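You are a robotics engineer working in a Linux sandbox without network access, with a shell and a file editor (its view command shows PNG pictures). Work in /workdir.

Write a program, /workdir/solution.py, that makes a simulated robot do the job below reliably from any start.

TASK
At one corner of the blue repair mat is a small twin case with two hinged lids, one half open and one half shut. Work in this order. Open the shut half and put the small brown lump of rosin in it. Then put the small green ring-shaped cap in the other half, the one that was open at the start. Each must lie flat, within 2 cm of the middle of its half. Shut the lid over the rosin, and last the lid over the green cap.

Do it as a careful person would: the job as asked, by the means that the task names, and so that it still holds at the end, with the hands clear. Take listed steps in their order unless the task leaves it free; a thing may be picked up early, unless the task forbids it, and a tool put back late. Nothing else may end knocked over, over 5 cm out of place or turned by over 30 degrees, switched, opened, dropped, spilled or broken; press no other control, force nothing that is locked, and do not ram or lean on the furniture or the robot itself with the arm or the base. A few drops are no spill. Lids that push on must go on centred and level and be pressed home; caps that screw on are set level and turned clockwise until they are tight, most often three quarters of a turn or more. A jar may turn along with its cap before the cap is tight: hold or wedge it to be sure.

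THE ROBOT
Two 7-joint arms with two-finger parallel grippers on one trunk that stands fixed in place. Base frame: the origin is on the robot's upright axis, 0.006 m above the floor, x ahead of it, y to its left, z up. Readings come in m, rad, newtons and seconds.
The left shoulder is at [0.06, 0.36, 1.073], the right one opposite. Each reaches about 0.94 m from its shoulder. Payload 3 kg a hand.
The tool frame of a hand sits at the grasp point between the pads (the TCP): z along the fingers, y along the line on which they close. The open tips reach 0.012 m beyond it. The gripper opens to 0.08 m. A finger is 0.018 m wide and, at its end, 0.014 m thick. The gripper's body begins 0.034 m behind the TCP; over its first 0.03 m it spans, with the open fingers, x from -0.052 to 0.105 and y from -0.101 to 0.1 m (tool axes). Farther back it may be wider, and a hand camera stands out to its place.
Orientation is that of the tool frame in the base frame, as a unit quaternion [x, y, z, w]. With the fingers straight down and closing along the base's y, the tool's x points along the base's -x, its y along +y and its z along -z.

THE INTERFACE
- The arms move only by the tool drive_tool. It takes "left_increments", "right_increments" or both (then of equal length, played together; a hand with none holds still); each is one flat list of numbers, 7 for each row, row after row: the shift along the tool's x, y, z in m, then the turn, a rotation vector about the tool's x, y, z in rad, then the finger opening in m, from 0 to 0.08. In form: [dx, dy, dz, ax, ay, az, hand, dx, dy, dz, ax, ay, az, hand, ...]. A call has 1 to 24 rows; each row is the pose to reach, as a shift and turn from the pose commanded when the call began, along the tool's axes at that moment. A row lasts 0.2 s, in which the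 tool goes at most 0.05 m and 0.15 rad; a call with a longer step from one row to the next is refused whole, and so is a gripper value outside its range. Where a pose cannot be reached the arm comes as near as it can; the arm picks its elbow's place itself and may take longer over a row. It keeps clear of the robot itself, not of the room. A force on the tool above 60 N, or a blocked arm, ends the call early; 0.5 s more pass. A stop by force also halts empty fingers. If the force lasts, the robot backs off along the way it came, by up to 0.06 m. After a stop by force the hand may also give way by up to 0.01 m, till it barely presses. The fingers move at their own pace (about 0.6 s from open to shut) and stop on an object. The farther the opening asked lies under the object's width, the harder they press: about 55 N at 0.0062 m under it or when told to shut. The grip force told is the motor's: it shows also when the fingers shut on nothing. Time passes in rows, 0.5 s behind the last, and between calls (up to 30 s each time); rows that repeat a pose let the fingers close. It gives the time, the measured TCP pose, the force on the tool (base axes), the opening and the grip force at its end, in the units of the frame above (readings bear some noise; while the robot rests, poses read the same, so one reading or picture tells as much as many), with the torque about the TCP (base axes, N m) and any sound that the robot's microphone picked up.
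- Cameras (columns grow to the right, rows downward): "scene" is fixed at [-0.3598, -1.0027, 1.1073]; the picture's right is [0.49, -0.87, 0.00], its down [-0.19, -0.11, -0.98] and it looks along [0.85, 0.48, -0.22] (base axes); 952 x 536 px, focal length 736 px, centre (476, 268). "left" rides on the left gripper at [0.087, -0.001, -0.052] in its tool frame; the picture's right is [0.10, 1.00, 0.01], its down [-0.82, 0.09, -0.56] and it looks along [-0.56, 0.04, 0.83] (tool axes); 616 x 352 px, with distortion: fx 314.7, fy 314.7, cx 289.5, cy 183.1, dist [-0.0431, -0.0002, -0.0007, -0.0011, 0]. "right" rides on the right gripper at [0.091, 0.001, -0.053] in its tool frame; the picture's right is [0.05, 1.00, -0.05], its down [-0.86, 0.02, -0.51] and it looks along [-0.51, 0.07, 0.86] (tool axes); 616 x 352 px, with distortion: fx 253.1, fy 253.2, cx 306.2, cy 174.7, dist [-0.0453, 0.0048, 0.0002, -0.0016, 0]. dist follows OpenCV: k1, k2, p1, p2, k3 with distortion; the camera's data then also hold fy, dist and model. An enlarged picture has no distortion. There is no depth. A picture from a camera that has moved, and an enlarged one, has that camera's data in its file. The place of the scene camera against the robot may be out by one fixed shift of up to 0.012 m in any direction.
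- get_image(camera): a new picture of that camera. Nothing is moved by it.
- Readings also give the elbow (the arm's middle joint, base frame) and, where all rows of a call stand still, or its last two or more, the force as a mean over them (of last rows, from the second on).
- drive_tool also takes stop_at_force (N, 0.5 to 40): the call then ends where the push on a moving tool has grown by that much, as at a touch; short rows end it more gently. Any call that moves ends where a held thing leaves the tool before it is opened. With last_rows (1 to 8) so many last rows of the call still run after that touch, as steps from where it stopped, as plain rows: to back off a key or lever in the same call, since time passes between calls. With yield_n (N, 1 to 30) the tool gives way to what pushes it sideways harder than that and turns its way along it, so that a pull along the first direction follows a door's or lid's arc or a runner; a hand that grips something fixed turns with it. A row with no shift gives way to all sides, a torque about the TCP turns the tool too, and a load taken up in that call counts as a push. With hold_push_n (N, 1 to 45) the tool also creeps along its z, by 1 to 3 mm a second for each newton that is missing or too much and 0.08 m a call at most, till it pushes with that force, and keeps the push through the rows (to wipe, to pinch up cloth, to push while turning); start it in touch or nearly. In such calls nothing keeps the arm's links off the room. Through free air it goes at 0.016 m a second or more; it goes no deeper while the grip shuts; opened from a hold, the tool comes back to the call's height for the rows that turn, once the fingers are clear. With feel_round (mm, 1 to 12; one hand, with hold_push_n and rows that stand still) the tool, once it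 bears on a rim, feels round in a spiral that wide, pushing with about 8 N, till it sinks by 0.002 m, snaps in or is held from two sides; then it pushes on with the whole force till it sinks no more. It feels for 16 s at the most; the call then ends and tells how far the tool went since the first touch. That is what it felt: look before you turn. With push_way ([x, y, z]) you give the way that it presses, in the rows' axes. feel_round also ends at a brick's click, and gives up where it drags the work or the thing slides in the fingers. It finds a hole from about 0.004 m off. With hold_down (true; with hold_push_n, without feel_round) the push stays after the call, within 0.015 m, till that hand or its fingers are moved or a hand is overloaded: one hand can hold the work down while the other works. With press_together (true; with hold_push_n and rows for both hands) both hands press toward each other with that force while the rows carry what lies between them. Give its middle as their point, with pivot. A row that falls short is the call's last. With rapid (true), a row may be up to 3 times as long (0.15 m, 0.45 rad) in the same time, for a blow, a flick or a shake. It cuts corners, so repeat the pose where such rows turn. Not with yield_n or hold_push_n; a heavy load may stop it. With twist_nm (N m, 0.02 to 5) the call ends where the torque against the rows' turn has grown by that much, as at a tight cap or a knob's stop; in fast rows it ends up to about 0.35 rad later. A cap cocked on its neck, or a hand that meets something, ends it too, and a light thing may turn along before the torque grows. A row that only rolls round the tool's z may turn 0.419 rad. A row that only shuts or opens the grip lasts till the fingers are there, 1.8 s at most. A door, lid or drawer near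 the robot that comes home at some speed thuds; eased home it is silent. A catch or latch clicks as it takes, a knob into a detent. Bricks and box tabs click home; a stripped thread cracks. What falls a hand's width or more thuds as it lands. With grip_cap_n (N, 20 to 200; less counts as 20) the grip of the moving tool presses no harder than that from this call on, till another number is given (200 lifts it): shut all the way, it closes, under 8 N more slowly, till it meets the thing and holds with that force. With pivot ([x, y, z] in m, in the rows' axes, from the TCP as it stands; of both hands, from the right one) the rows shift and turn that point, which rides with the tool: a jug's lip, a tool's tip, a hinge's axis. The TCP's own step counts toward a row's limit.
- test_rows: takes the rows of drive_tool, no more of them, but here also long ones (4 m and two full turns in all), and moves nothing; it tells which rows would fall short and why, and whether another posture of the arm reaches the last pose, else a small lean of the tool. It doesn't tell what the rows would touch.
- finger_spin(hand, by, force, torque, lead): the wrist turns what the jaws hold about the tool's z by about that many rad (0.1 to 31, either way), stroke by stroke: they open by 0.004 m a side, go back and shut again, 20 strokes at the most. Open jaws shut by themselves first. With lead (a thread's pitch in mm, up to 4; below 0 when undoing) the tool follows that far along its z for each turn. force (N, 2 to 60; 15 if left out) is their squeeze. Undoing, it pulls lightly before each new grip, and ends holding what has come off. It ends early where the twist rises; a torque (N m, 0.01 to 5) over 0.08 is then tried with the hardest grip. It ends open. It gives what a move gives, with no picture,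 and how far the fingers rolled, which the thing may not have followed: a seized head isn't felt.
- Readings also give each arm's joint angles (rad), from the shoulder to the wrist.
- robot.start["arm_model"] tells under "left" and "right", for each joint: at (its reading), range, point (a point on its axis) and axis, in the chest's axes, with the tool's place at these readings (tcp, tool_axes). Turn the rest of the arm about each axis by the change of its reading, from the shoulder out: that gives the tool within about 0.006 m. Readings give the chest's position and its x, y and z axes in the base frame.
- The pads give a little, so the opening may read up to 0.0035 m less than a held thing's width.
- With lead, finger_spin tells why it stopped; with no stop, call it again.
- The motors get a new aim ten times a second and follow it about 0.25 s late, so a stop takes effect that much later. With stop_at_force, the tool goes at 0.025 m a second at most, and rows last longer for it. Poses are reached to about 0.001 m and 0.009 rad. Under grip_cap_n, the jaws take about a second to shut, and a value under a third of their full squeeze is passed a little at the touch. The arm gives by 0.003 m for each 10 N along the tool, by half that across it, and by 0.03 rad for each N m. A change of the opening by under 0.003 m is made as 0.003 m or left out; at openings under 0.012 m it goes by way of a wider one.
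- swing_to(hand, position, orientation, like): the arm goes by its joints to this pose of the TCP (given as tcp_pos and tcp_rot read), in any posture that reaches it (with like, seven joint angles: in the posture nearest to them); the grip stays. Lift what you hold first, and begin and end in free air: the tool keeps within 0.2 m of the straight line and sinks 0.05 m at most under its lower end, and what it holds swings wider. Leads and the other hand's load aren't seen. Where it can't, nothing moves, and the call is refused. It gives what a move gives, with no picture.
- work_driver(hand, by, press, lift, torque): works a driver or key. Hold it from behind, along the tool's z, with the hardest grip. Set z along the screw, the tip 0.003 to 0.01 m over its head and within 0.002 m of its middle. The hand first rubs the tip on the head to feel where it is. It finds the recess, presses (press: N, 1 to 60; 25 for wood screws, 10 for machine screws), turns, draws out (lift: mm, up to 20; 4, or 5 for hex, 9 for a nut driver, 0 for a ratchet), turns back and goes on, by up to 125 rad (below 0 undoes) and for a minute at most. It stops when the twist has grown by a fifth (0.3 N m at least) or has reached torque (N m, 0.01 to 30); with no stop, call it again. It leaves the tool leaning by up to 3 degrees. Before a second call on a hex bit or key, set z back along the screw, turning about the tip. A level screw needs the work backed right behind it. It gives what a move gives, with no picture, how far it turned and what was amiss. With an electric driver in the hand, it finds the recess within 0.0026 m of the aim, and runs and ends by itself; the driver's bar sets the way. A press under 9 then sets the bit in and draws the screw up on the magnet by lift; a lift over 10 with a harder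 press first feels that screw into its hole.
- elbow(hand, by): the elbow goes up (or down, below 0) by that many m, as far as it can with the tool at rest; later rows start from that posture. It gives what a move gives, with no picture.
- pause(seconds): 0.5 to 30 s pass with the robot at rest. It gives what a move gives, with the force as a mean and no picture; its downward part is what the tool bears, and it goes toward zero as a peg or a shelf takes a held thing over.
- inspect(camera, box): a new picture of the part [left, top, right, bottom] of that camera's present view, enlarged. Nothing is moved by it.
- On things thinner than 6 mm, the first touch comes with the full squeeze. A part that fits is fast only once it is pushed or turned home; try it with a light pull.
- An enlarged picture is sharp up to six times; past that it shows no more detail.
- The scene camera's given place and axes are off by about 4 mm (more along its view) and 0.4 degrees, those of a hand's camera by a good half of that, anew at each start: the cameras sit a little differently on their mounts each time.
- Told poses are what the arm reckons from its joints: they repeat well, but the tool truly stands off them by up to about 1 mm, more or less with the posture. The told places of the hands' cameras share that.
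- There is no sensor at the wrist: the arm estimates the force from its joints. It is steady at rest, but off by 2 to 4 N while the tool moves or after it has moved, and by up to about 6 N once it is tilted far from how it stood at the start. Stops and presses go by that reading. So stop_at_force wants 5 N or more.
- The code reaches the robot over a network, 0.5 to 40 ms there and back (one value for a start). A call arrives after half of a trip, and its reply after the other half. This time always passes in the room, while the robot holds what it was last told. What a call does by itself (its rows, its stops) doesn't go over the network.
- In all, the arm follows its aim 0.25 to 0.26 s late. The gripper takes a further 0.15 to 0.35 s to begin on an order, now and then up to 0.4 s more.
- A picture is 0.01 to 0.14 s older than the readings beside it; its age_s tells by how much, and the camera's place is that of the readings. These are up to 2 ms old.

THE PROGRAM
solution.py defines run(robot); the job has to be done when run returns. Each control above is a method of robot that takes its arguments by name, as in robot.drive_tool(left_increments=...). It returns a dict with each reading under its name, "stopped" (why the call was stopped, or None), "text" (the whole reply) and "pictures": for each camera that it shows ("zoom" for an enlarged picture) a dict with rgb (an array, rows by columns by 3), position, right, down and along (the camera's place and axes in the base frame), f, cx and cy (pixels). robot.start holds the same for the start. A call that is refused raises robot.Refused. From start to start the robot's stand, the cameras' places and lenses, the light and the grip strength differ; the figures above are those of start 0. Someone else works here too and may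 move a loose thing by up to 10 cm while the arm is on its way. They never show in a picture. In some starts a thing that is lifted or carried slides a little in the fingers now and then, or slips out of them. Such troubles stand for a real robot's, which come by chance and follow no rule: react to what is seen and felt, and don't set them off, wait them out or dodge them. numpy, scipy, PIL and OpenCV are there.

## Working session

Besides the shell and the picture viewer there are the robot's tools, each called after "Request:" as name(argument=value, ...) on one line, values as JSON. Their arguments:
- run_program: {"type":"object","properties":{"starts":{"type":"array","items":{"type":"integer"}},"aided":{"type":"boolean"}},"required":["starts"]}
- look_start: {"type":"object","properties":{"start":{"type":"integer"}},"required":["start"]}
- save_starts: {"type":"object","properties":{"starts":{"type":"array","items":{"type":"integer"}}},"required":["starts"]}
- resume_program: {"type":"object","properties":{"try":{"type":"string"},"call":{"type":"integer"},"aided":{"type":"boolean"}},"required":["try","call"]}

Start 0 reads:
t: 0.0
left_tcp_pos: [0.4051, -0.0648, 1.0756]
left_tcp_rot: [0.001, 1.0, 0.0, 0.0]
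left_ft_force: [0.0, 0.0, 0.0]
left_ft_torque: [0.0, 0.0, 0.0]
left_gripper_width: 0.08
left_grip_force: 0.0
left_joint angles: [0.833, -0.003, 0.056, 2.061, 0.0, 1.084, 0.888]
left_elbow: [0.1111, 0.297, 1.3889]
right_tcp_pos: [0.3983, -0.422, 1.0692]
right_tcp_rot: [0.0, 1.0, 0.0, 0.0]
right_ft_force: [0.0, 0.0, 0.0]
right_ft_torque: [0.0, 0.0, 0.0]
right_gripper_width: 0.08
right_grip_force: 0.0
right_joint angles: [-0.175, -0.646, -0.005, 2.683, -0.003, 1.105, -0.176]
right_elbow: [-0.062, -0.339, 1.375]
chest position: [-0.0001, 0.0, 1.0729]
chest axes: [[1.0, 0.0, 0.0], [0.0, 1.0, 0.0], [0.0, 0.0, 1.0]]
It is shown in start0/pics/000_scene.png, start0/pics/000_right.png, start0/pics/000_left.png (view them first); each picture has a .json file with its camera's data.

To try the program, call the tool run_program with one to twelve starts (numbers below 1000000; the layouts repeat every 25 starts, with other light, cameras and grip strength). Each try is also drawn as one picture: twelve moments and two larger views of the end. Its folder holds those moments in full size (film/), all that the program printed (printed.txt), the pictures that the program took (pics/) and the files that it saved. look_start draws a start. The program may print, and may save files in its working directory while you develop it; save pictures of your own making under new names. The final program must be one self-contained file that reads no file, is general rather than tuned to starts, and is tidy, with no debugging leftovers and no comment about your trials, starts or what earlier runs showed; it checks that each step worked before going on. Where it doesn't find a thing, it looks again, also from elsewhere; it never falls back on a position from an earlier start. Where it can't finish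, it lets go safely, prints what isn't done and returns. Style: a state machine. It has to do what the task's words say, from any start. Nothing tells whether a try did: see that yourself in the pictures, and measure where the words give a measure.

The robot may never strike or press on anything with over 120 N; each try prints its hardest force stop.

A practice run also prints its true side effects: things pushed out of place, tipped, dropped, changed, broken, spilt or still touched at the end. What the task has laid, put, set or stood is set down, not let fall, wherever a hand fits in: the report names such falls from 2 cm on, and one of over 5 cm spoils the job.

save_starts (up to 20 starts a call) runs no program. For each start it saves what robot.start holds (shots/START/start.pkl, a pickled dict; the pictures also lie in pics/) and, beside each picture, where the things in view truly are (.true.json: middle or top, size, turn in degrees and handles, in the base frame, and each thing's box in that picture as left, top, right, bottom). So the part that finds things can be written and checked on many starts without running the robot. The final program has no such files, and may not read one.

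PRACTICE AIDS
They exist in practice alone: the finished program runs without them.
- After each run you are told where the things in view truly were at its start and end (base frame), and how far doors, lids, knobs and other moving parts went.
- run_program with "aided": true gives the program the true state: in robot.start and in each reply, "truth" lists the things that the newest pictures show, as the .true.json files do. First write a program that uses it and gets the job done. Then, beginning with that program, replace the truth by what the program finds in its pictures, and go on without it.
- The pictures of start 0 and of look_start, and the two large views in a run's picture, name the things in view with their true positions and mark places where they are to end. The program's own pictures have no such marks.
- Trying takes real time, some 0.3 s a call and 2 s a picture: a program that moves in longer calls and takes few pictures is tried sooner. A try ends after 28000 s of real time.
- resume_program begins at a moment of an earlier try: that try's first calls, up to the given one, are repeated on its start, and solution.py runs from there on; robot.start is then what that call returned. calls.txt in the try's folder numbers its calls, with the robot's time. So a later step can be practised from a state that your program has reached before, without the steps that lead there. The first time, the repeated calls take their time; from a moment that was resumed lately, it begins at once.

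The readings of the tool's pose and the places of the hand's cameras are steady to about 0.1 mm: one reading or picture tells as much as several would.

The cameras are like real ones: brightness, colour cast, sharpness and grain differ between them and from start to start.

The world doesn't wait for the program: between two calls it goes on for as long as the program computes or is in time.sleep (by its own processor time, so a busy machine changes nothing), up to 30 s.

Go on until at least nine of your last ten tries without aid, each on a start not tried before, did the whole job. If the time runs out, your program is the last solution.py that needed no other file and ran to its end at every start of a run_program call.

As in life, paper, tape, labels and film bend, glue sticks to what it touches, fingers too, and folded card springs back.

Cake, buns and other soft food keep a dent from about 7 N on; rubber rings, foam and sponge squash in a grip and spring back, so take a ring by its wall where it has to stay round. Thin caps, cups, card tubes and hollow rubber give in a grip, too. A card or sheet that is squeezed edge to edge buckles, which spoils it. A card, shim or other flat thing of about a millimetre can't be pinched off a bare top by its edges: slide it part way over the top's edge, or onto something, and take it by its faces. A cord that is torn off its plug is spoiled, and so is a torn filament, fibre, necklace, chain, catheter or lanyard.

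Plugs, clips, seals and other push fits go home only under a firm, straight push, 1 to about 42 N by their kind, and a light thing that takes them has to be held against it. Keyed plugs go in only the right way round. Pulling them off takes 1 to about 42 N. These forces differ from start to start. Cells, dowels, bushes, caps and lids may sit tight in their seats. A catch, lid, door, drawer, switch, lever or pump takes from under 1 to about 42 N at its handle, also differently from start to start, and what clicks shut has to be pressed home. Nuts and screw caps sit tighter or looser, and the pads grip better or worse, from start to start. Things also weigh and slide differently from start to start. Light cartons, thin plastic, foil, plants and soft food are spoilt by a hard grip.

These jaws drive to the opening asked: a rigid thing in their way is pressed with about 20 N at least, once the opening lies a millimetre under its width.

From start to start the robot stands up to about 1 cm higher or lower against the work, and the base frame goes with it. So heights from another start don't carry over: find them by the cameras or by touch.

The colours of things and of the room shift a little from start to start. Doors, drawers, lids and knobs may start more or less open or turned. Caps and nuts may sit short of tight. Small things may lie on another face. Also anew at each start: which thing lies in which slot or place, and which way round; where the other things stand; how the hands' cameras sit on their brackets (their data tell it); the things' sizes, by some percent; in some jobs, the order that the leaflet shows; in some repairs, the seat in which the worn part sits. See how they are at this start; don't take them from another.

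```bash
cd /workdir; ls -laR . | head -50; cat start0/pics/*.json; nproc; free -g; python3 -c "import sys, cv2, scipy, numpy; print(sys.version, cv2.__version__, scipy.__version__, numpy.__version__)"; pip list 2>/dev/null
```

```text
.:
total 16
drwxr-xr-x  4 agent agent 4096 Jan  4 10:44 .
drwxr-xr-x 22 root  root  4096 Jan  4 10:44 ..
drwxr-xr-x  2 agent agent 4096 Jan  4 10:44 pics
drwxr-xr-x  3 agent agent 4096 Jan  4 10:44 start0

./pics:
total 8
drwxr-xr-x 2 agent agent 4096 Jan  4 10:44 .
drwxr-xr-x 4 agent agent 4096 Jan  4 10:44 ..

./start0:
total 12
drwxr-xr-x 3 agent agent 4096 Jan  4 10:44 .
drwxr-xr-x 4 agent agent 4096 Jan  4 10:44 ..
drwxr-xr-x 2 agent agent 4096 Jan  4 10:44 pics

./start0/pics:
total 1472
drwxr-xr-x 2 agent agent   4096 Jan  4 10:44 .
drwxr-xr-x 3 agent agent   4096 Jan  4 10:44 ..
-rw-r--r-- 1 agent agent    279 Jan  1  1970 000_left.json
-rw-r--r-- 1 agent agent 308584 Jan  1  1970 000_left.png
-rw-r--r-- 1 agent agent    277 Jan  1  1970 000_right.json
-rw-r--r-- 1 agent agent 315348 Jan  1  1970 000_right.png
-rw-r--r-- 1 agent agent    200 Jan  1  1970 000_scene.json
-rw-r--r-- 1 agent agent 858939 Jan  1  1970 000_scene.png
{"position": [0.3168, -0.0658, 1.1281], "right": [-0.0953, 0.9954, -0.0141], "down": [0.8246, 0.0869, 0.559], "along": [0.5576, 0.0416, -0.829], "f": 314.7, "cx": 289.5, "cy": 183.1, "fy": 314.7, "dist": [-0.0431, -0.0002, -0.0007, -0.0011, 0], "model": "radial", "age_s": 0.093}{"position": [0.307, -0.4216, 1.1225], "right": [-0.0518, 0.9976, 0.0457], "down": [0.8592, 0.0212, 0.5113], "along": [0.5091, 0.0658, -0.8582], "f": 253.1, "cx": 306.2, "cy": 174.7, "fy": 253.2, "dist": [-0.0453, 0.0048, 0.0002, -0.0016, 0], "model": "radial", "age_s": 0.087}{"position": [-0.3598, -1.0027, 1.1073], "right": [0.4892, -0.8722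, 0.0], "down": [-0.1885, -0.1057, -0.9764], "along": [0.8516, 0.4776, -0.2161], "f": 736.3, "cx": 476.0, "cy": 268.0, "age_s": 0.109}2
               total        used        free      shared  buff/cache   available
Mem:               3           0           3           0           0           3
Swap:              0           0           0
3.13.15 (main, Aug  5 2026, 12:25:43) [GCC 15.3.0] 4.12.0 1.16.1 2.3.5
```

View /workdir/start0/pics/000_scene.png

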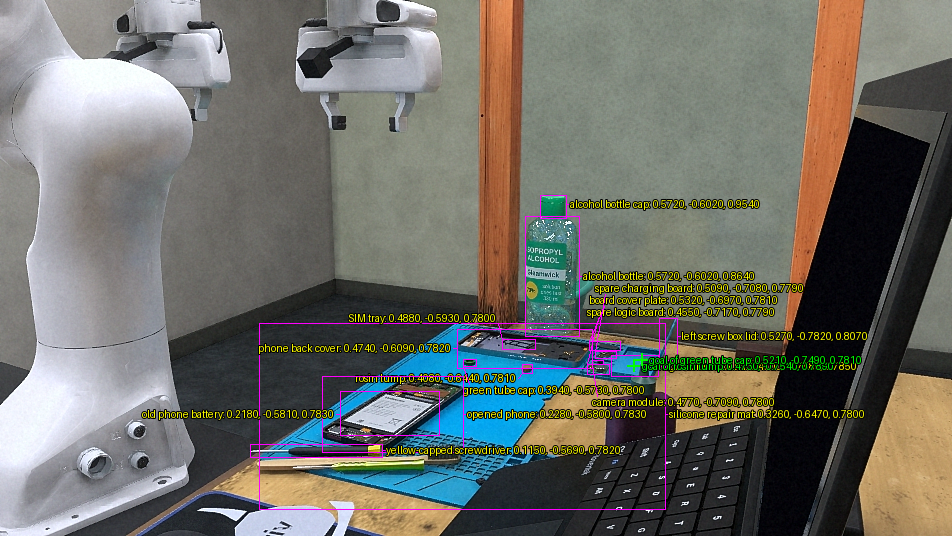

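View /workdir/start0/pics/000_right.png

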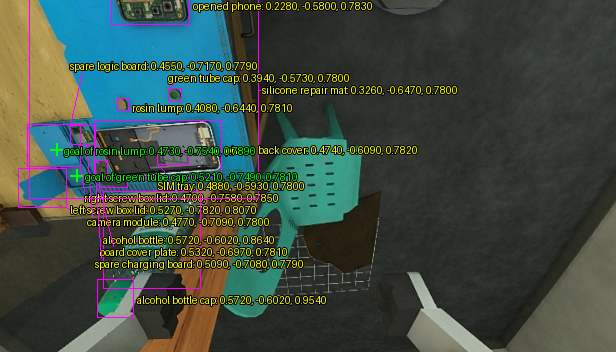

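View /workdir/start0/pics/000_left.png

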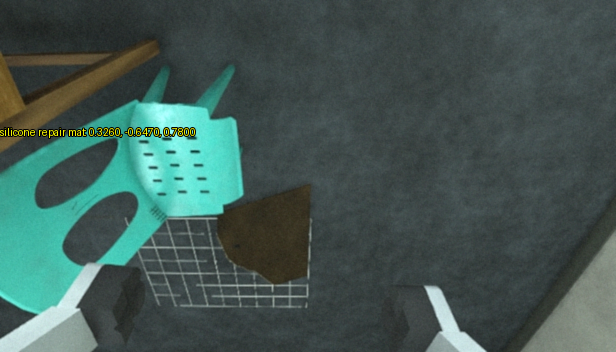

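Request:
save_starts(starts=[0,1,2,3,4,5,6,7,8,9,10,11])

```text
shots/0: start.pkl, pics/000_scene.true.json, pics/000_right.true.json, pics/000_left.true.json
shots/1: start.pkl, pics/000_scene.true.json, pics/000_right.true.json, pics/000_left.true.json
shots/2: start.pkl, pics/000_scene.true.json, pics/000_right.true.json, pics/000_left.true.json
shots/3: start.pkl, pics/000_scene.true.json, pics/000_right.true.json, pics/000_left.true.json
shots/4: start.pkl, pics/000_scene.true.json, pics/000_right.true.json, pics/000_left.true.json
shots/5: start.pkl, pics/000_scene.true.json, pics/000_right.true.json, pics/000_left.true.json
shots/6: start.pkl, pics/000_scene.true.json, pics/000_right.true.json, pics/000_left.true.json
shots/7: start.pkl, pics/000_scene.true.json, pics/000_right.true.json, pics/000_left.true.json
shots/8: start.pkl, pics/000_scene.true.json, pics/000_right.true.json, pics/000_left.true.json
shots/9: start.pkl, pics/000_scene.true.json, pics/000_right.true.json, pics/000_left.true.json
shots/10: start.pkl, pics/000_scene.true.json, pics/000_right.true.json, pics/000_left.true.json
shots/11: start.pkl, pics/000_scene.true.json, pics/000_right.true.json, pics/000_left.true.json
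```

```bash
cd /workdir; ls shots/0 shots/0/pics; python3 -c "
import json
d=json.load(open('shots/0/pics/000_right.true.json'))
print(type(d))
for t in (d if isinstance(d,list) else d.items()): print(t)
d=json.load(open('shots/0/pics/000_scene.true.json'))
print()
for t in (d if isinstance(d,list) else d.items()): print(t)
"
python3 -c "
import pickle
d=pickle.load(open('/workdir/shots/0/start.pkl','rb'))
for k,v in d.items():
    if k=='pictures':
        for c,p in v.items(): print(c,{a:(b if a!='rgb' else b.shape) for a,b in p.items()})
    else: print(k,repr(v))
"
```

```text
shots/0:
pics
start.pkl

shots/0/pics:
000_left.json
000_left.png
000_left.true.json
000_right.json
000_right.png
000_right.true.json
000_scene.json
000_scene.png
000_scene.true.json
<class 'dict'>
('time_s', 0.0)
('things', [{'name': 'right screw box lid', 'centre': [0.47, -0.758, 0.785], 'handles': [[0.467, -0.731, 0.785]], 'moves': 'turns', 'axis': [0.99, 0.12, 0.0], 'pivot': [0.473, -0.781, 0.785], 'now': -0.0, 'shut_open': [0.0, 110.0], 'box': [27, 124, 80, 166]}, {'name': 'rosin lump', 'centre': [0.408, -0.644, 0.781], 'size': [0.016, 0.012, 0.006], 'yaw': -175.0, 'tilt': 0, 'foot_top_z': [0.778, 0.784], 'box': [117, 98, 128, 110]}, {'name': 'silicone repair mat', 'centre': [0.326, -0.647, 0.78], 'size': [0.45, 0.3, 0.012], 'yaw': -173.0, 'tilt': 0, 'foot_top_z': [0.774, 0.786], 'box': [29, -15, 258, 198]}, {'name': 'green tube cap', 'centre': [0.394, -0.573, 0.78], 'size': [0.015, 0.015, 0.004], 'yaw': -21.0, 'tilt': 0, 'foot_top_z': [0.778, 0.782], 'box': [168, 88, 181, 100]}, {'name': 'left screw box lid', 'centre': [0.527, -0.782, 0.807], 'handles': [[0.528, -0.79, 0.832]], 'moves': 'turns', 'axis': [0.99, 0.12, 0.0], 'pivot': [0.526, -0.775, 0.785], 'now': 107.2, 'shut_open': [0.0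, 110.0], 'box': [18, 168, 66, 207]}, {'name': 'alcohol bottle cap', 'centre': [0.572, -0.602, 0.954], 'size': [0.038, 0.037, 0.027], 'yaw': -79.0, 'tilt': 0, 'foot_top_z': [0.94, 0.967], 'box': [97, 279, 133, 317]}, {'name': 'alcohol bottle', 'centre': [0.572, -0.602, 0.864], 'size': [0.073, 0.042, 0.18], 'yaw': -79.0, 'tilt': 0, 'foot_top_z': [0.774, 0.954], 'box': [103, 191, 200, 288]}, {'name': 'SIM tray', 'centre': [0.488, -0.593, 0.78], 'size': [0.015, 0.042, 0.001], 'yaw': 174.0, 'tilt': 0, 'foot_top_z': [0.779, 0.781], 'box': [157, 151, 188, 164]}, {'name': 'phone back cover', 'centre': [0.474, -0.609, 0.782], 'size': [0.077, 0.166, 0.008], 'yaw': -174.0, 'tilt': 0, 'foot_top_z': [0.778, 0.786], 'box': [94, 120, 221, 177]}, {'name': 'opened phone', 'centre': [0.228, -0.58, 0.783], 'size': [0.164, 0.075, 0.011], 'yaw': -178.0, 'tilt': 0, 'foot_top_z': [0.778, 0.788], 'box': [111, -14, 189, 24]}, {'name': 'old phone battery', 'centre': [0.218, -0.581, 0.783], 'size': [0.09, 0.063, 0.006], 'yaw': -178.0, 'tilt': 0, 'foot_top_z': [0.78, 0.786]}, {'name': 'camera module', 'centre': [0.477, -0.709, 0.78], 'size': [0.007, 0.013, 0.004], 'yaw': 15.0, 'tilt': 0, 'foot_top_z': [0.778, 0.782], 'box': [87, 146, 98, 152]}, {'name': 'spare logic board', 'centre': [0.455, -0.717, 0.779], 'size': [0.026, 0.024, 0.003], 'yaw': -172.0, 'tilt': 0, 'foot_top_z': [0.778, 0.781], 'box': [70, 125, 95, 144]}, {'name': 'board cover plate', 'centre': [0.532, -0.697, 0.781], 'size': [0.017, 0.04, 0.002], 'yaw': 179.0, 'tilt': 0, 'foot_top_z': [0.781, 0.782], 'box': [99, 177, 127, 187]}, {'name': 'spare charging board', 'centre': [0.509, -0.708, 0.779], 'size': [0.026, 0.015, 0.004], 'yaw': 163.0, 'tilt': 0, 'foot_top_z': [0.778, 0.781], 'box': [95, 160, 107, 176]}, {'name': 'yellow-capped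 screwdriver', 'centre': [0.115, -0.569, 0.782], 'size': [0.12, 0.012, 0.012], 'yaw': 118.0, 'tilt': 9, 'foot_top_z': [0.774, 0.79]}])

('time_s', 0.0)
('things', [{'name': 'right screw box lid', 'centre': [0.47, -0.758, 0.785], 'handles': [[0.467, -0.731, 0.785]], 'moves': 'turns', 'axis': [0.99, 0.12, 0.0], 'pivot': [0.473, -0.781, 0.785], 'now': -0.0, 'shut_open': [0.0, 110.0], 'box': [611, 355, 658, 376]}, {'name': 'rosin lump', 'centre': [0.408, -0.644, 0.781], 'size': [0.016, 0.012, 0.006], 'yaw': -175.0, 'tilt': 0, 'foot_top_z': [0.778, 0.784], 'box': [522, 364, 532, 373]}, {'name': 'silicone repair mat', 'centre': [0.326, -0.647, 0.78], 'size': [0.45, 0.3, 0.012], 'yaw': -173.0, 'tilt': 0, 'foot_top_z': [0.774, 0.786], 'box': [259, 323, 665, 509]}, {'name': 'green tube cap', 'centre': [0.394, -0.573, 0.78], 'size': [0.015, 0.015, 0.004], 'yaw': -21.0, 'tilt': 0, 'foot_top_z': [0.778, 0.782], 'box': [463, 359, 476, 366]}, {'name': 'left screw box lid', 'centre': [0.527, -0.782, 0.807], 'handles': [[0.528, -0.79, 0.832]], 'moves': 'turns', 'axis': [0.99, 0.12, 0.0], 'pivot': [0.526, -0.775, 0.785], 'now': 107.2, 'shut_open': [0.0, 110.0], 'box': [659, 318, 677, 360]}, {'name': 'alcohol bottle cap', 'centre': [0.572, -0.602, 0.954], 'size': [0.038, 0.037, 0.027], 'yaw': -79.0, 'tilt': 0, 'foot_top_z': [0.94, 0.967], 'box': [540, 195, 566, 218]}, {'name': 'alcohol bottle', 'centre': [0.572, -0.602, 0.864], 'size': [0.073, 0.042, 0.18], 'yaw': -79.0, 'tilt': 0, 'foot_top_z': [0.774, 0.954], 'box': [525, 216, 579, 336]}, {'name': 'SIM tray', 'centre': [0.488, -0.593, 0.78], 'size': [0.015, 0.042, 0.001], 'yaw': 174.0, 'tilt': 0, 'foot_top_z': [0.779, 0.781], 'box': [502, 339, 535, 349]}, {'name': 'phone back cover', 'centre': [0.474, -0.609, 0.782], 'size': [0.077, 0.166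, 0.008], 'yaw': -174.0, 'tilt': 0, 'foot_top_z': [0.778, 0.786], 'box': [457, 329, 592, 368]}, {'name': 'opened phone', 'centre': [0.228, -0.58, 0.783], 'size': [0.164, 0.075, 0.011], 'yaw': -178.0, 'tilt': 0, 'foot_top_z': [0.778, 0.788], 'box': [322, 376, 463, 452]}, {'name': 'old phone battery', 'centre': [0.218, -0.581, 0.783], 'size': [0.09, 0.063, 0.006], 'yaw': -178.0, 'tilt': 0, 'foot_top_z': [0.78, 0.786], 'box': [340, 391, 439, 435]}, {'name': 'camera module', 'centre': [0.477, -0.709, 0.78], 'size': [0.007, 0.013, 0.004], 'yaw': 15.0, 'tilt': 0, 'foot_top_z': [0.778, 0.782], 'box': [592, 360, 603, 364]}, {'name': 'spare logic board', 'centre': [0.455, -0.717, 0.779], 'size': [0.026, 0.024, 0.003], 'yaw': -172.0, 'tilt': 0, 'foot_top_z': [0.778, 0.781], 'box': [587, 364, 609, 374]}, {'name': 'board cover plate', 'centre': [0.532, -0.697, 0.781], 'size': [0.017, 0.04, 0.002], 'yaw': 179.0, 'tilt': 0, 'foot_top_z': [0.781, 0.782], 'box': [589, 341, 620, 350]}, {'name': 'spare charging board', 'centre': [0.509, -0.708, 0.779], 'size': [0.026, 0.015, 0.004], 'yaw': 163.0, 'tilt': 0, 'foot_top_z': [0.778, 0.781], 'box': [595, 351, 616, 358]}, {'name': 'yellow-capped screwdriver', 'centre': [0.115, -0.569, 0.782], 'size': [0.12, 0.012, 0.012], 'yaw': 118.0, 'tilt': 9, 'foot_top_z': [0.774, 0.79], 'box': [250, 444, 382, 457]}])
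stopped None
text 't: 0.0\nleft_tcp_pos: [0.4051, -0.0648, 1.0756]\nleft_tcp_rot: [0.001, 1.0, 0.0, 0.0]\nleft_ft_force: [0.0, 0.0, 0.0]\nleft_ft_torque: [0.0, 0.0, 0.0]\nleft_gripper_width: 0.08\nleft_grip_force: 0.0\nleft_joint angles: [0.833, -0.003, 0.056, 2.061, 0.0, 1.084, 0.888]\nleft_elbow: [0.1111, 0.297, 1.3889]\nright_tcp_pos: [0.3983, -0.422, 1.0692]\nright_tcp_rot: [0.0, 1.0, 0.0, 0.0]\nright_ft_force: [0.0, 0.0, 0.0]\nright_ft_torque: [0.0, 0.0, 0.0]\nright_gripper_width: 0.08\nright_grip_force: 0.0\nright_joint angles: [-0.175, -0.646, -0.005, 2.683, -0.003, 1.105, -0.176]\nright_elbow: [-0.062, -0.339, 1.375]\nchest position: [-0.0001, 0.0, 1.0729]\nchest axes: [[1.0, 0.0, 0.0], [0.0, 1.0, 0.0], [0.0, 0.0, 1.0]]'
t 0.0
left_tcp_pos [0.4051, -0.0648, 1.0756]
left_tcp_rot [0.001, 1.0, 0.0, 0.0]
left_ft_force [0.0, 0.0, 0.0]
left_ft_torque [0.0, 0.0, 0.0]
left_gripper_width 0.08
left_grip_force 0.0
left_joint angles [0.833, -0.003, 0.056, 2.061, 0.0, 1.084, 0.888]
left_elbow [0.1111, 0.297, 1.3889]
right_tcp_pos [0.3983, -0.422, 1.0692]
right_tcp_rot [0.0, 1.0, 0.0, 0.0]
right_ft_force [0.0, 0.0, 0.0]
right_ft_torque [0.0, 0.0, 0.0]
right_gripper_width 0.08
right_grip_force 0.0
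right_joint angles [-0.175, -0.646, -0.005, 2.683, -0.003, 1.105, -0.176]
right_elbow [-0.062, -0.339, 1.375]
chest position [-0.0001, 0.0, 1.0729]
chest axes [[1.0, 0.0, 0.0], [0.0, 1.0, 0.0], [0.0, 0.0, 1.0]]
scene {'position': array([-0.3598, -1.0027,  1.1073]), 'right': array([ 0.4892, -0.8722,  0.    ]), 'down': array([-0.1885, -0.1057, -0.9764]), 'along': array([ 0.8516,  0.4776, -0.2161]), 'f': 736.3, 'cx': 476.0, 'cy': 268.0, 'age_s': 0.109, 'rgb': (536, 952, 3)}
right {'position': array([ 0.307 , -0.4216,  1.1225]), 'right': array([-0.0518,  0.9976,  0.0457]), 'down': array([0.8592, 0.0212, 0.5113]), 'along': array([ 0.5091,  0.0658, -0.8582]), 'f': 253.1, 'cx': 306.2, 'cy': 174.7, 'fy': 253.2, 'dist': array([-0.0453,  0.0048,  0.0002, -0.0016,  0.    ]), 'model': 'radial', 'age_s': 0.087, 'rgb': (352, 616, 3)}
left {'position': array([ 0.3168, -0.0658,  1.1281]), 'right': array([-0.0953,  0.9954, -0.0141]), 'down': array([0.8246, 0.0869, 0.559 ]), 'along': array([ 0.5576,  0.0416, -0.829 ]), 'f': 314.7, 'cx': 289.5, 'cy': 183.1, 'fy': 314.7, 'dist': array([-0.0431, -0.0002, -0.0007, -0.0011,  0.    ]), 'model': 'radial', 'age_s': 0.093, 'rgb': (352, 616, 3)}
arm_model {'left': {'at': [0.83305, -0.00419, 0.05585, 2.06176, 0.0, 1.0835, 0.8875], 'range': [[-2.86234, 2.86234], [-1.72788, 1.72788], [-2.86234, 2.86234], [0.10472, 3.03687], [-2.86234, 2.86234], [-0.57596, 3.12414], [-3.64774, 2.07694]], 'point': [[0.06, 0.36, 0.0], [0.06, 0.36, 0.0], [0.0591, 0.361, 0.316], [0.1111, 0.2969, 0.3163], [0.3493, 0.0034, 0.2096], [0.3493, 0.0034, 0.2096], [0.4049, -0.0649, 0.1027]], 'axis': [[0.0, 0.0, -1.0], [0.74, 0.6726, 0.0], [0.0028, -0.0031, -1.0], [0.7764, 0.6302, 0.0002], [-0.5571, 0.6862, 0.4678], [0.7764, 0.6302, 0.0003], [-0.0006, 0.0003, 1.0]], 'slides': [False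, False, False, False, False, False, False], 'tcp': [0.4049, -0.0649, 0.0027], 'tool_axes': [[-1.0, 0.0014, -0.0006], [0.0014, 1.0, -0.0003], [0.0006, -0.0003, -1.0]]}, 'right': {'at': [-0.17383, -0.64525, -0.00611, 2.68222, -0.00384, 1.10514, -0.17645], 'range': [[-2.86234, 2.86234], [-1.72788, 1.72788], [-2.86234, 2.86234], [0.10472, 3.03687], [-2.86234, 2.86234], [-0.57596, 3.12414], [-3.64774, 2.07694]], 'point': [[0.06, -0.36, 0.0], [0.06, -0.36, 0.0], [-0.1272, -0.3271, 0.2525], [-0.0624, -0.339, 0.3021], [0.3118, -0.4062, 0.2032], [0.3118, -0.4062, 0.2032], [0.3984, -0.4217, 0.0962]], 'axis': [[0.0, 0.0, 1.0], [0.173, 0.9849, 0.0], [-0.5924, 0.104, 0.7989], [0.1777, 0.9841, 0.0036], [0.8794, -0.1572, -0.4494], [0.176, 0.9844, 0.0001], [-0.0004, 0.0002, -1.0]], 'slides': [False, False, False, False, False, False, False], 'tcp': [0.3983, -0.4217, -0.0038], 'tool_axes': [[-1.0, 0.0004, 0.0004], [0.0004, 1.0, 0.0002], [-0.0004, 0.0002, -1.0]]}}
```

```bash
cd /workdir; cat > tr.py <<'E'
import json,sys,glob,pickle
def truth(s):
    o={}
    for c in ['scene','right','left']:
        d=json.load(open(f'shots/{s}/pics/000_{c}.true.json'))
        for t in d['things']: o[t['name']]=t
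    return o
if __name__=='__main__':
  for s in sys.argv[1:]:
    o=truth(s); st=pickle.load(open(f'shots/{s}/start.pkl','rb'))
    print('---',s,st['right_tcp_pos'],st['left_tcp_pos'], st['pictures']['scene']['position'], st['pictures']['right']['f'])
    for n,t in o.items():
        if 'lid' in n or 'rosin' in n or 'green' in n or 'mat' in n or n=='alcohol bottle':
            print('  ',{k:v for k,v in t.items() if k not in('box','moves','shut_open')})
    print('  ',[n for n in o if n not in truth(0)])
E
python3 tr.py 0 1 2 3 4 5 6 7 8 9 10 11
python3 -c "
from PIL import Image
import pickle
W=Image.new('RGB',(616*3,352*4))
S=Image.new('RGB',(634*3,357*4))
for s in range(12):
    d=pickle.load(open(f'shots/{s}/start.pkl','rb'))
    W.paste(Image.fromarray(d['pictures']['right']['rgb']),(616*(s%3),352*(s//3)))
    S.paste(Image.fromarray(d['pictures']['scene']['rgb']).resize((634,357)),(634*(s%3),357*(s//3)))
W.save('m_right.png');S.save('m_scene.png')
"
```

```text
--- 0 [0.3983, -0.422, 1.0692] [0.4051, -0.0648, 1.0756] [-0.3598 -1.0027  1.1073] 253.1
   {'name': 'right screw box lid', 'centre': [0.47, -0.758, 0.785], 'handles': [[0.467, -0.731, 0.785]], 'axis': [0.99, 0.12, 0.0], 'pivot': [0.473, -0.781, 0.785], 'now': -0.0}
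   {'name': 'rosin lump', 'centre': [0.408, -0.644, 0.781], 'size': [0.016, 0.012, 0.006], 'yaw': -175.0, 'tilt': 0, 'foot_top_z': [0.778, 0.784]}
   {'name': 'silicone repair mat', 'centre': [0.326, -0.647, 0.78], 'size': [0.45, 0.3, 0.012], 'yaw': -173.0, 'tilt': 0, 'foot_top_z': [0.774, 0.786]}
   {'name': 'green tube cap', 'centre': [0.394, -0.573, 0.78], 'size': [0.015, 0.015, 0.004], 'yaw': -21.0, 'tilt': 0, 'foot_top_z': [0.778, 0.782]}
   {'name': 'left screw box lid', 'centre': [0.527, -0.782, 0.807], 'handles': [[0.528, -0.79, 0.832]], 'axis': [0.99, 0.12, 0.0], 'pivot': [0.526, -0.775, 0.785], 'now': 107.2}
   {'name': 'alcohol bottle', 'centre': [0.572, -0.602, 0.864], 'size': [0.073, 0.042, 0.18], 'yaw': -79.0, 'tilt': 0, 'foot_top_z': [0.774, 0.954]}
   []
--- 1 [0.5144, -0.1066, 1.1214] [0.2868, 0.1736, 1.0894] [1.2496 0.0045 1.1307] 259.7
   {'name': 'right screw box lid', 'centre': [0.639, 0.094, 0.794], 'handles': [[0.612, 0.092, 0.795]], 'axis': [-0.1, 0.99, 0.0], 'pivot': [0.662, 0.097, 0.794], 'now': -0.0}
   {'name': 'rosin lump', 'centre': [0.524, 0.034, 0.791], 'size': [0.018, 0.014, 0.006], 'yaw': -86.0, 'tilt': 0, 'foot_top_z': [0.787, 0.794]}
   {'name': 'silicone repair mat', 'centre': [0.526, -0.048, 0.79], 'size': [0.45, 0.3, 0.012], 'yaw': -84.0, 'tilt': 0, 'foot_top_z': [0.784, 0.796]}
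   {'name': 'green tube cap', 'centre': [0.457, 0.019, 0.789], 'size': [0.015, 0.015, 0.004], 'yaw': 117.0, 'tilt': 0, 'foot_top_z': [0.787, 0.791]}
   {'name': 'left screw box lid', 'centre': [0.665, 0.151, 0.816], 'handles': [[0.674, 0.152, 0.841]], 'axis': [-0.1, 0.99, 0.0], 'pivot': [0.657, 0.15, 0.794], 'now': 110.0}
   {'name': 'alcohol bottle', 'centre': [0.476, 0.198, 0.874], 'size': [0.073, 0.042, 0.18], 'yaw': 7.0, 'tilt': 0, 'foot_top_z': [0.784, 0.964]}
   {'name': 'green screwdriver', 'centre': [0.495, -0.261, 0.792], 'size': [0.114, 0.01, 0.01], 'yaw': -150.0, 'tilt': 9, 'foot_top_z': [0.785, 0.799]}
   ['nozzle cap', 'bamboo toothbrush', 'green screwdriver', 'vibration motor board', 'front camera module']
--- 2 [0.4192, -0.4361, 1.164] [0.5587, -0.0341, 1.1422] [ 0.1737 -0.9337  1.2364] 303.7
   {'name': 'right screw box lid', 'centre': [0.798, -0.33, 0.783], 'handles': [[0.778, -0.312, 0.783]], 'axis': [0.68, 0.74, 0.0], 'pivot': [0.815, -0.346, 0.783], 'now': -0.0}
   {'name': 'rosin lump', 'centre': [0.677, -0.284, 0.779], 'size': [0.017, 0.012, 0.006], 'yaw': -134.0, 'tilt': 0, 'foot_top_z': [0.776, 0.782]}
   {'name': 'silicone repair mat', 'centre': [0.617, -0.34, 0.779], 'size': [0.45, 0.3, 0.012], 'yaw': -133.0, 'tilt': 0, 'foot_top_z': [0.773, 0.784]}
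   {'name': 'green tube cap', 'centre': [0.616, -0.238, 0.778], 'size': [0.015, 0.015, 0.004], 'yaw': -145.0, 'tilt': 0, 'foot_top_z': [0.776, 0.78]}
   {'name': 'left screw box lid', 'centre': [0.856, -0.31, 0.805], 'handles': [[0.862, -0.315, 0.831]], 'axis': [0.68, 0.74, 0.0], 'pivot': [0.851, -0.306, 0.783], 'now': 106.0}
   {'name': 'alcohol bottle', 'centre': [0.767, -0.14, 0.863], 'size': [0.073, 0.042, 0.18], 'yaw': -40.0, 'tilt': 0, 'foot_top_z': [0.773, 0.953]}
   {'name': 'green screwdriver', 'centre': [0.437, -0.458, 0.78], 'size': [0.109, 0.01, 0.01], 'yaw': 162.0, 'tilt': 9, 'foot_top_z': [0.773, 0.787]}
   ['bamboo toothbrush', 'nozzle cap', 'green screwdriver', 'long paper cutting', 'plastic pry sheet', 'front camera module']
--- 3 [0.4421, -0.4694, 1.0873] [0.3324, -0.0449, 1.1806] [ 0.3699 -1.3269  1.2813] 262.5
   {'name': 'right screw box lid', 'centre': [0.451, -0.803, 0.793], 'handles': [[0.449, -0.776, 0.794]], 'axis': [1.0, 0.07, 0.0], 'pivot': [0.453, -0.826, 0.793], 'now': -0.0}
   {'name': 'rosin lump', 'centre': [0.394, -0.686, 0.789], 'size': [0.016, 0.012, 0.006], 'yaw': -177.0, 'tilt': 0, 'foot_top_z': [0.786, 0.792]}
   {'name': 'silicone repair mat', 'centre': [0.313, -0.685, 0.789], 'size': [0.45, 0.3, 0.012], 'yaw': -176.0, 'tilt': 0, 'foot_top_z': [0.783, 0.795]}
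   {'name': 'green tube cap', 'centre': [0.377, -0.619, 0.788], 'size': [0.015, 0.015, 0.004], 'yaw': 2.0, 'tilt': 0, 'foot_top_z': [0.786, 0.79]}
   {'name': 'left screw box lid', 'centre': [0.507, -0.83, 0.815], 'handles': [[0.508, -0.839, 0.84]], 'axis': [1.0, 0.07, 0.0], 'pivot': [0.507, -0.822, 0.793], 'now': 110.0}
   {'name': 'alcohol bottle', 'centre': [0.559, -0.638, 0.873], 'size': [0.073, 0.042, 0.18], 'yaw': -81.0, 'tilt': 0, 'foot_top_z': [0.783, 0.963]}
   []
--- 4 [0.6171, -0.0015, 1.1333] [0.3548, 0.4043, 1.1228] [1.3462 0.2584 1.1493] 238.2
   {'name': 'right screw box lid', 'centre': [0.776, 0.307, 0.794], 'handles': [[0.75, 0.309, 0.794]], 'axis': [0.05, 1.0, 0.0], 'pivot': [0.8, 0.306, 0.794], 'now': -0.0}
   {'name': 'rosin lump', 'centre': [0.654, 0.265, 0.79], 'size': [0.018, 0.014, 0.006], 'yaw': -94.0, 'tilt': 0, 'foot_top_z': [0.787, 0.793]}
   {'name': 'silicone repair mat', 'centre': [0.644, 0.184, 0.789], 'size': [0.45, 0.3, 0.012], 'yaw': -93.0, 'tilt': 0, 'foot_top_z': [0.784, 0.795]}
   {'name': 'green tube cap', 'centre': [0.58, 0.256, 0.789], 'size': [0.015, 0.015, 0.004], 'yaw': -108.0, 'tilt': 0, 'foot_top_z': [0.787, 0.791]}
   {'name': 'left screw box lid', 'centre': [0.807, 0.36, 0.817], 'handles': [[0.813, 0.359, 0.843]], 'axis': [0.05, 1.0, 0.0], 'pivot': [0.802, 0.36, 0.794], 'now': 101.8}
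   {'name': 'green screwdriver', 'centre': [0.582, -0.023, 0.791], 'size': [0.117, 0.011, 0.011], 'yaw': -159.0, 'tilt': 9, 'foot_top_z': [0.784, 0.798]}
   ['nozzle cap', "laptop's Ctrl key", 'green screwdriver', "laptop's Fn key", 'bamboo toothbrush', "laptop's Home key", "laptop's Shift key", "laptop's Alt key", 'front camera module']
--- 5 [0.504, -0.46, 1.173] [0.6474, 0.1246, 1.1011] [ 0.1375 -0.8126  1.203 ] 264.8
   {'name': 'right screw box lid', 'centre': [0.82, -0.237, 0.783], 'handles': [[0.8, -0.219, 0.783]], 'axis': [0.67, 0.75, 0.0], 'pivot': [0.837, -0.252, 0.783], 'now': -0.0}
   {'name': 'rosin lump', 'centre': [0.698, -0.193, 0.779], 'size': [0.017, 0.013, 0.006], 'yaw': -133.0, 'tilt': 0, 'foot_top_z': [0.775, 0.782]}
   {'name': 'silicone repair mat', 'centre': [0.639, -0.249, 0.778], 'size': [0.45, 0.3, 0.012], 'yaw': -132.0, 'tilt': 0, 'foot_top_z': [0.772, 0.784]}
   {'name': 'green tube cap', 'centre': [0.643, -0.151, 0.777], 'size': [0.015, 0.015, 0.004], 'yaw': -122.0, 'tilt': 0, 'foot_top_z': [0.775, 0.779]}
   {'name': 'left screw box lid', 'centre': [0.879, -0.218, 0.804], 'handles': [[0.886, -0.224, 0.83]], 'axis': [0.67, 0.75, 0.0], 'pivot': [0.873, -0.212, 0.783], 'now': 110.0}
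   {'name': 'laptop lid', 'centre': [0.608, -0.72, 0.997], 'handles': [[0.62, -0.732, 1.106]], 'axis': [0.68, 0.73, 0.0], 'pivot': [0.593, -0.707, 0.888], 'now': 122.0}
   {'name': 'alcohol bottle', 'centre': [0.784, -0.046, 0.862], 'size': [0.073, 0.042, 0.18], 'yaw': -43.0, 'tilt': 0, 'foot_top_z': [0.772, 0.952]}
   ['laptop lid', 'nozzle cap', "laptop's Fn key", "laptop's Home key", "laptop's Shift key", "laptop's Z key", "laptop's Ctrl key", "laptop's Alt key", "laptop's A key"]
--- 6 [0.5289, -0.4155, 1.152] [0.5345, 0.152, 1.1687] [ 1.1349 -0.696   1.2703] 246.7
   {'name': 'right screw box lid', 'centre': [0.873, -0.175, 0.792], 'handles': [[0.852, -0.158, 0.792]], 'axis': [0.62, 0.79, 0.0], 'pivot': [0.891, -0.189, 0.792], 'now': -0.0}
   {'name': 'rosin lump', 'centre': [0.749, -0.138, 0.788], 'size': [0.016, 0.012, 0.006], 'yaw': -130.0, 'tilt': 0, 'foot_top_z': [0.785, 0.791]}
   {'name': 'silicone repair mat', 'centre': [0.693, -0.198, 0.787], 'size': [0.45, 0.3, 0.012], 'yaw': -128.0, 'tilt': 0, 'foot_top_z': [0.781, 0.793]}
   {'name': 'green tube cap', 'centre': [0.686, -0.103, 0.787], 'size': [0.015, 0.015, 0.004], 'yaw': 16.0, 'tilt': 0, 'foot_top_z': [0.785, 0.789]}
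   {'name': 'left screw box lid', 'centre': [0.931, -0.152, 0.814], 'handles': [[0.938, -0.157, 0.839]], 'axis': [0.62, 0.79, 0.0], 'pivot': [0.925, -0.147, 0.792], 'now': 110.0}
   {'name': 'laptop lid', 'centre': [0.691, -0.67, 1.006], 'handles': [[0.705, -0.681, 1.115]], 'axis': [0.64, 0.77, 0.0], 'pivot': [0.676, -0.657, 0.897], 'now': 122.0}
   ['nozzle cap', 'laptop lid', "laptop's Alt key", "laptop's Home key", "laptop's Fn key", "laptop's Z key", "laptop's X key", "laptop's Ctrl key", "laptop's C key", "laptop's Shift key", "laptop's Space key"]
--- 7 [0.5321, -0.4209, 1.1397] [0.5769, 0.009, 1.121] [ 1.2826 -0.5797  1.2738] 260.9
   {'name': 'right screw box lid', 'centre': [0.855, -0.278, 0.782], 'handles': [[0.836, -0.26, 0.783]], 'axis': [0.68, 0.73, 0.0], 'pivot': [0.872, -0.294, 0.782], 'now': -0.0}
   {'name': 'rosin lump', 'centre': [0.734, -0.232, 0.778], 'size': [0.016, 0.012, 0.006], 'yaw': -134.0, 'tilt': 0, 'foot_top_z': [0.775, 0.781]}
   {'name': 'silicone repair mat', 'centre': [0.674, -0.287, 0.778], 'size': [0.45, 0.3, 0.012], 'yaw': -133.0, 'tilt': 0, 'foot_top_z': [0.772, 0.784]}
   {'name': 'green tube cap', 'centre': [0.676, -0.186, 0.777], 'size': [0.015, 0.015, 0.004], 'yaw': 39.0, 'tilt': 0, 'foot_top_z': [0.775, 0.779]}
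   {'name': 'left screw box lid', 'centre': [0.915, -0.26, 0.804], 'handles': [[0.921, -0.266, 0.829]], 'axis': [0.68, 0.73, 0.0], 'pivot': [0.909, -0.254, 0.782], 'now': 110.0}
   {'name': 'green screwdriver', 'centre': [0.494, -0.406, 0.779], 'size': [0.111, 0.01, 0.01], 'yaw': 161.0, 'tilt': 9, 'foot_top_z': [0.773, 0.786]}
   ['nozzle cap', "laptop's Ctrl key", "laptop's Fn key", "laptop's Home key", "laptop's Shift key", 'green screwdriver', "laptop's Alt key", 'bamboo toothbrush', "laptop's Caps key", "laptop's Z key"]
--- 8 [0.5626, 0.0827, 1.1304] [0.3628, 0.4752, 1.1747] [ 1.3476 -0.0398  1.2063] 270.2
   {'name': 'right screw box lid', 'centre': [0.846, 0.396, 0.798], 'handles': [[0.82, 0.397, 0.798]], 'axis': [0.02, 1.0, 0.0], 'pivot': [0.87, 0.396, 0.798], 'now': -0.0}
   {'name': 'rosin lump', 'centre': [0.725, 0.351, 0.793], 'size': [0.017, 0.013, 0.006], 'yaw': -93.0, 'tilt': 0, 'foot_top_z': [0.79, 0.796]}
   {'name': 'silicone repair mat', 'centre': [0.717, 0.27, 0.793], 'size': [0.45, 0.3, 0.012], 'yaw': -91.0, 'tilt': 0, 'foot_top_z': [0.787, 0.799]}
   {'name': 'green tube cap', 'centre': [0.651, 0.343, 0.792], 'size': [0.015, 0.015, 0.004], 'yaw': 90.0, 'tilt': 0, 'foot_top_z': [0.79, 0.794]}
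   {'name': 'left screw box lid', 'centre': [0.879, 0.449, 0.819], 'handles': [[0.888, 0.449, 0.845]], 'axis': [0.02, 1.0, 0.0], 'pivot': [0.871, 0.45, 0.798], 'now': 110.0}
   {'name': 'green screwdriver', 'centre': [0.66, 0.062, 0.795], 'size': [0.111, 0.01, 0.01], 'yaw': -157.0, 'tilt': 9, 'foot_top_z': [0.788, 0.801]}
   ['bamboo toothbrush', 'green screwdriver', 'curved paper cutting', 'plastic pry sheet', 'long paper cutting', 'computer mouse', 'mouse wheel']
--- 9 [0.3742, -0.4397, 1.1733] [0.5804, 0.0187, 1.0871] [-0.1544 -0.701   1.1199] 239.6
   {'name': 'right screw box lid', 'centre': [0.791, -0.399, 0.787], 'handles': [[0.774, -0.379, 0.787]], 'axis': [0.76, 0.65, 0.0], 'pivot': [0.806, -0.417, 0.787], 'now': -0.0}
   {'name': 'rosin lump', 'centre': [0.676, -0.339, 0.783], 'size': [0.018, 0.013, 0.006], 'yaw': -141.0, 'tilt': 0, 'foot_top_z': [0.78, 0.785]}
   {'name': 'silicone repair mat', 'centre': [0.61, -0.387, 0.782], 'size': [0.45, 0.3, 0.012], 'yaw': -140.0, 'tilt': 0, 'foot_top_z': [0.776, 0.788]}
   {'name': 'green tube cap', 'centre': [0.628, -0.289, 0.782], 'size': [0.015, 0.015, 0.004], 'yaw': -137.0, 'tilt': 0, 'foot_top_z': [0.78, 0.784]}
   {'name': 'left screw box lid', 'centre': [0.85, -0.386, 0.809], 'handles': [[0.854, -0.391, 0.835]], 'axis': [0.76, 0.65, 0.0], 'pivot': [0.847, -0.382, 0.787], 'now': 102.4}
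   {'name': 'alcohol bottle', 'centre': [0.779, -0.2, 0.866], 'size': [0.073, 0.042, 0.18], 'yaw': -41.0, 'tilt': 0, 'foot_top_z': [0.776, 0.956]}
   {'name': 'green screwdriver', 'centre': [0.417, -0.482, 0.784], 'size': [0.118, 0.011, 0.011], 'yaw': 154.0, 'tilt': 9, 'foot_top_z': [0.777, 0.791]}
   ['bamboo toothbrush', 'green screwdriver', 'curved paper cutting', 'plastic pry sheet', 'long paper cutting', 'nozzle cap']
--- 10 [0.4079, -0.0451, 1.0951] [0.4035, 0.2699, 1.0897] [ 1.3047 -0.0287  1.0661] 243.3
   {'name': 'right screw box lid', 'centre': [0.705, 0.122, 0.795], 'handles': [[0.678, 0.124, 0.795]], 'axis': [0.08, 1.0, 0.0], 'pivot': [0.728, 0.12, 0.795], 'now': -0.0}
   {'name': 'rosin lump', 'centre': [0.581, 0.082, 0.791], 'size': [0.017, 0.013, 0.006], 'yaw': -96.0, 'tilt': 0, 'foot_top_z': [0.788, 0.794]}
   {'name': 'silicone repair mat', 'centre': [0.569, 0.002, 0.79], 'size': [0.45, 0.3, 0.012], 'yaw': -94.0, 'tilt': 0, 'foot_top_z': [0.785, 0.796]}
   {'name': 'green tube cap', 'centre': [0.506, 0.081, 0.79], 'size': [0.015, 0.015, 0.004], 'yaw': -86.0, 'tilt': 0, 'foot_top_z': [0.788, 0.792]}
   {'name': 'left screw box lid', 'centre': [0.737, 0.173, 0.818], 'handles': [[0.743, 0.173, 0.844]], 'axis': [0.08, 1.0, 0.0], 'pivot': [0.732, 0.174, 0.795], 'now': 102.6}
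   {'name': 'alcohol bottle', 'centre': [0.56, 0.252, 0.875], 'size': [0.073, 0.042, 0.18], 'yaw': -6.0, 'tilt': 0, 'foot_top_z': [0.785, 0.965]}
   {'name': 'green screwdriver', 'centre': [0.501, -0.203, 0.792], 'size': [0.11, 0.01, 0.01], 'yaw': -160.0, 'tilt': 9, 'foot_top_z': [0.785, 0.799]}
   ['bamboo toothbrush', 'green screwdriver', 'front camera module', 'curved paper cutting']
--- 11 [0.4315, -0.3325, 1.1581] [0.4849, 0.0084, 1.1695] [ 0.9101 -0.9778  1.167 ] 271.9
   {'name': 'right screw box lid', 'centre': [0.825, -0.313, 0.799], 'handles': [[0.806, -0.294, 0.799]], 'axis': [0.7, 0.71, 0.0], 'pivot': [0.842, -0.329, 0.799], 'now': -0.0}
   {'name': 'rosin lump', 'centre': [0.706, -0.263, 0.795], 'size': [0.017, 0.012, 0.006], 'yaw': -136.0, 'tilt': 0, 'foot_top_z': [0.792, 0.798]}
   {'name': 'silicone repair mat', 'centre': [0.644, -0.317, 0.795], 'size': [0.45, 0.3, 0.012], 'yaw': -134.0, 'tilt': 0, 'foot_top_z': [0.789, 0.8]}
   {'name': 'green tube cap', 'centre': [0.648, -0.222, 0.794], 'size': [0.015, 0.015, 0.004], 'yaw': 40.0, 'tilt': 0, 'foot_top_z': [0.792, 0.796]}
   {'name': 'left screw box lid', 'centre': [0.884, -0.295, 0.822], 'handles': [[0.889, -0.3, 0.847]], 'axis': [0.7, 0.71, 0.0], 'pivot': [0.88, -0.291, 0.799], 'now': 105.2}
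   {'name': 'green screwdriver', 'centre': [0.461, -0.43, 0.796], 'size': [0.113, 0.01, 0.01], 'yaw': 160.0, 'tilt': 9, 'foot_top_z': [0.789, 0.803]}
   ['bamboo toothbrush', 'green screwdriver', 'curved paper cutting', 'long paper cutting', 'plastic pry sheet', 'front camera module', 'nozzle cap']
```

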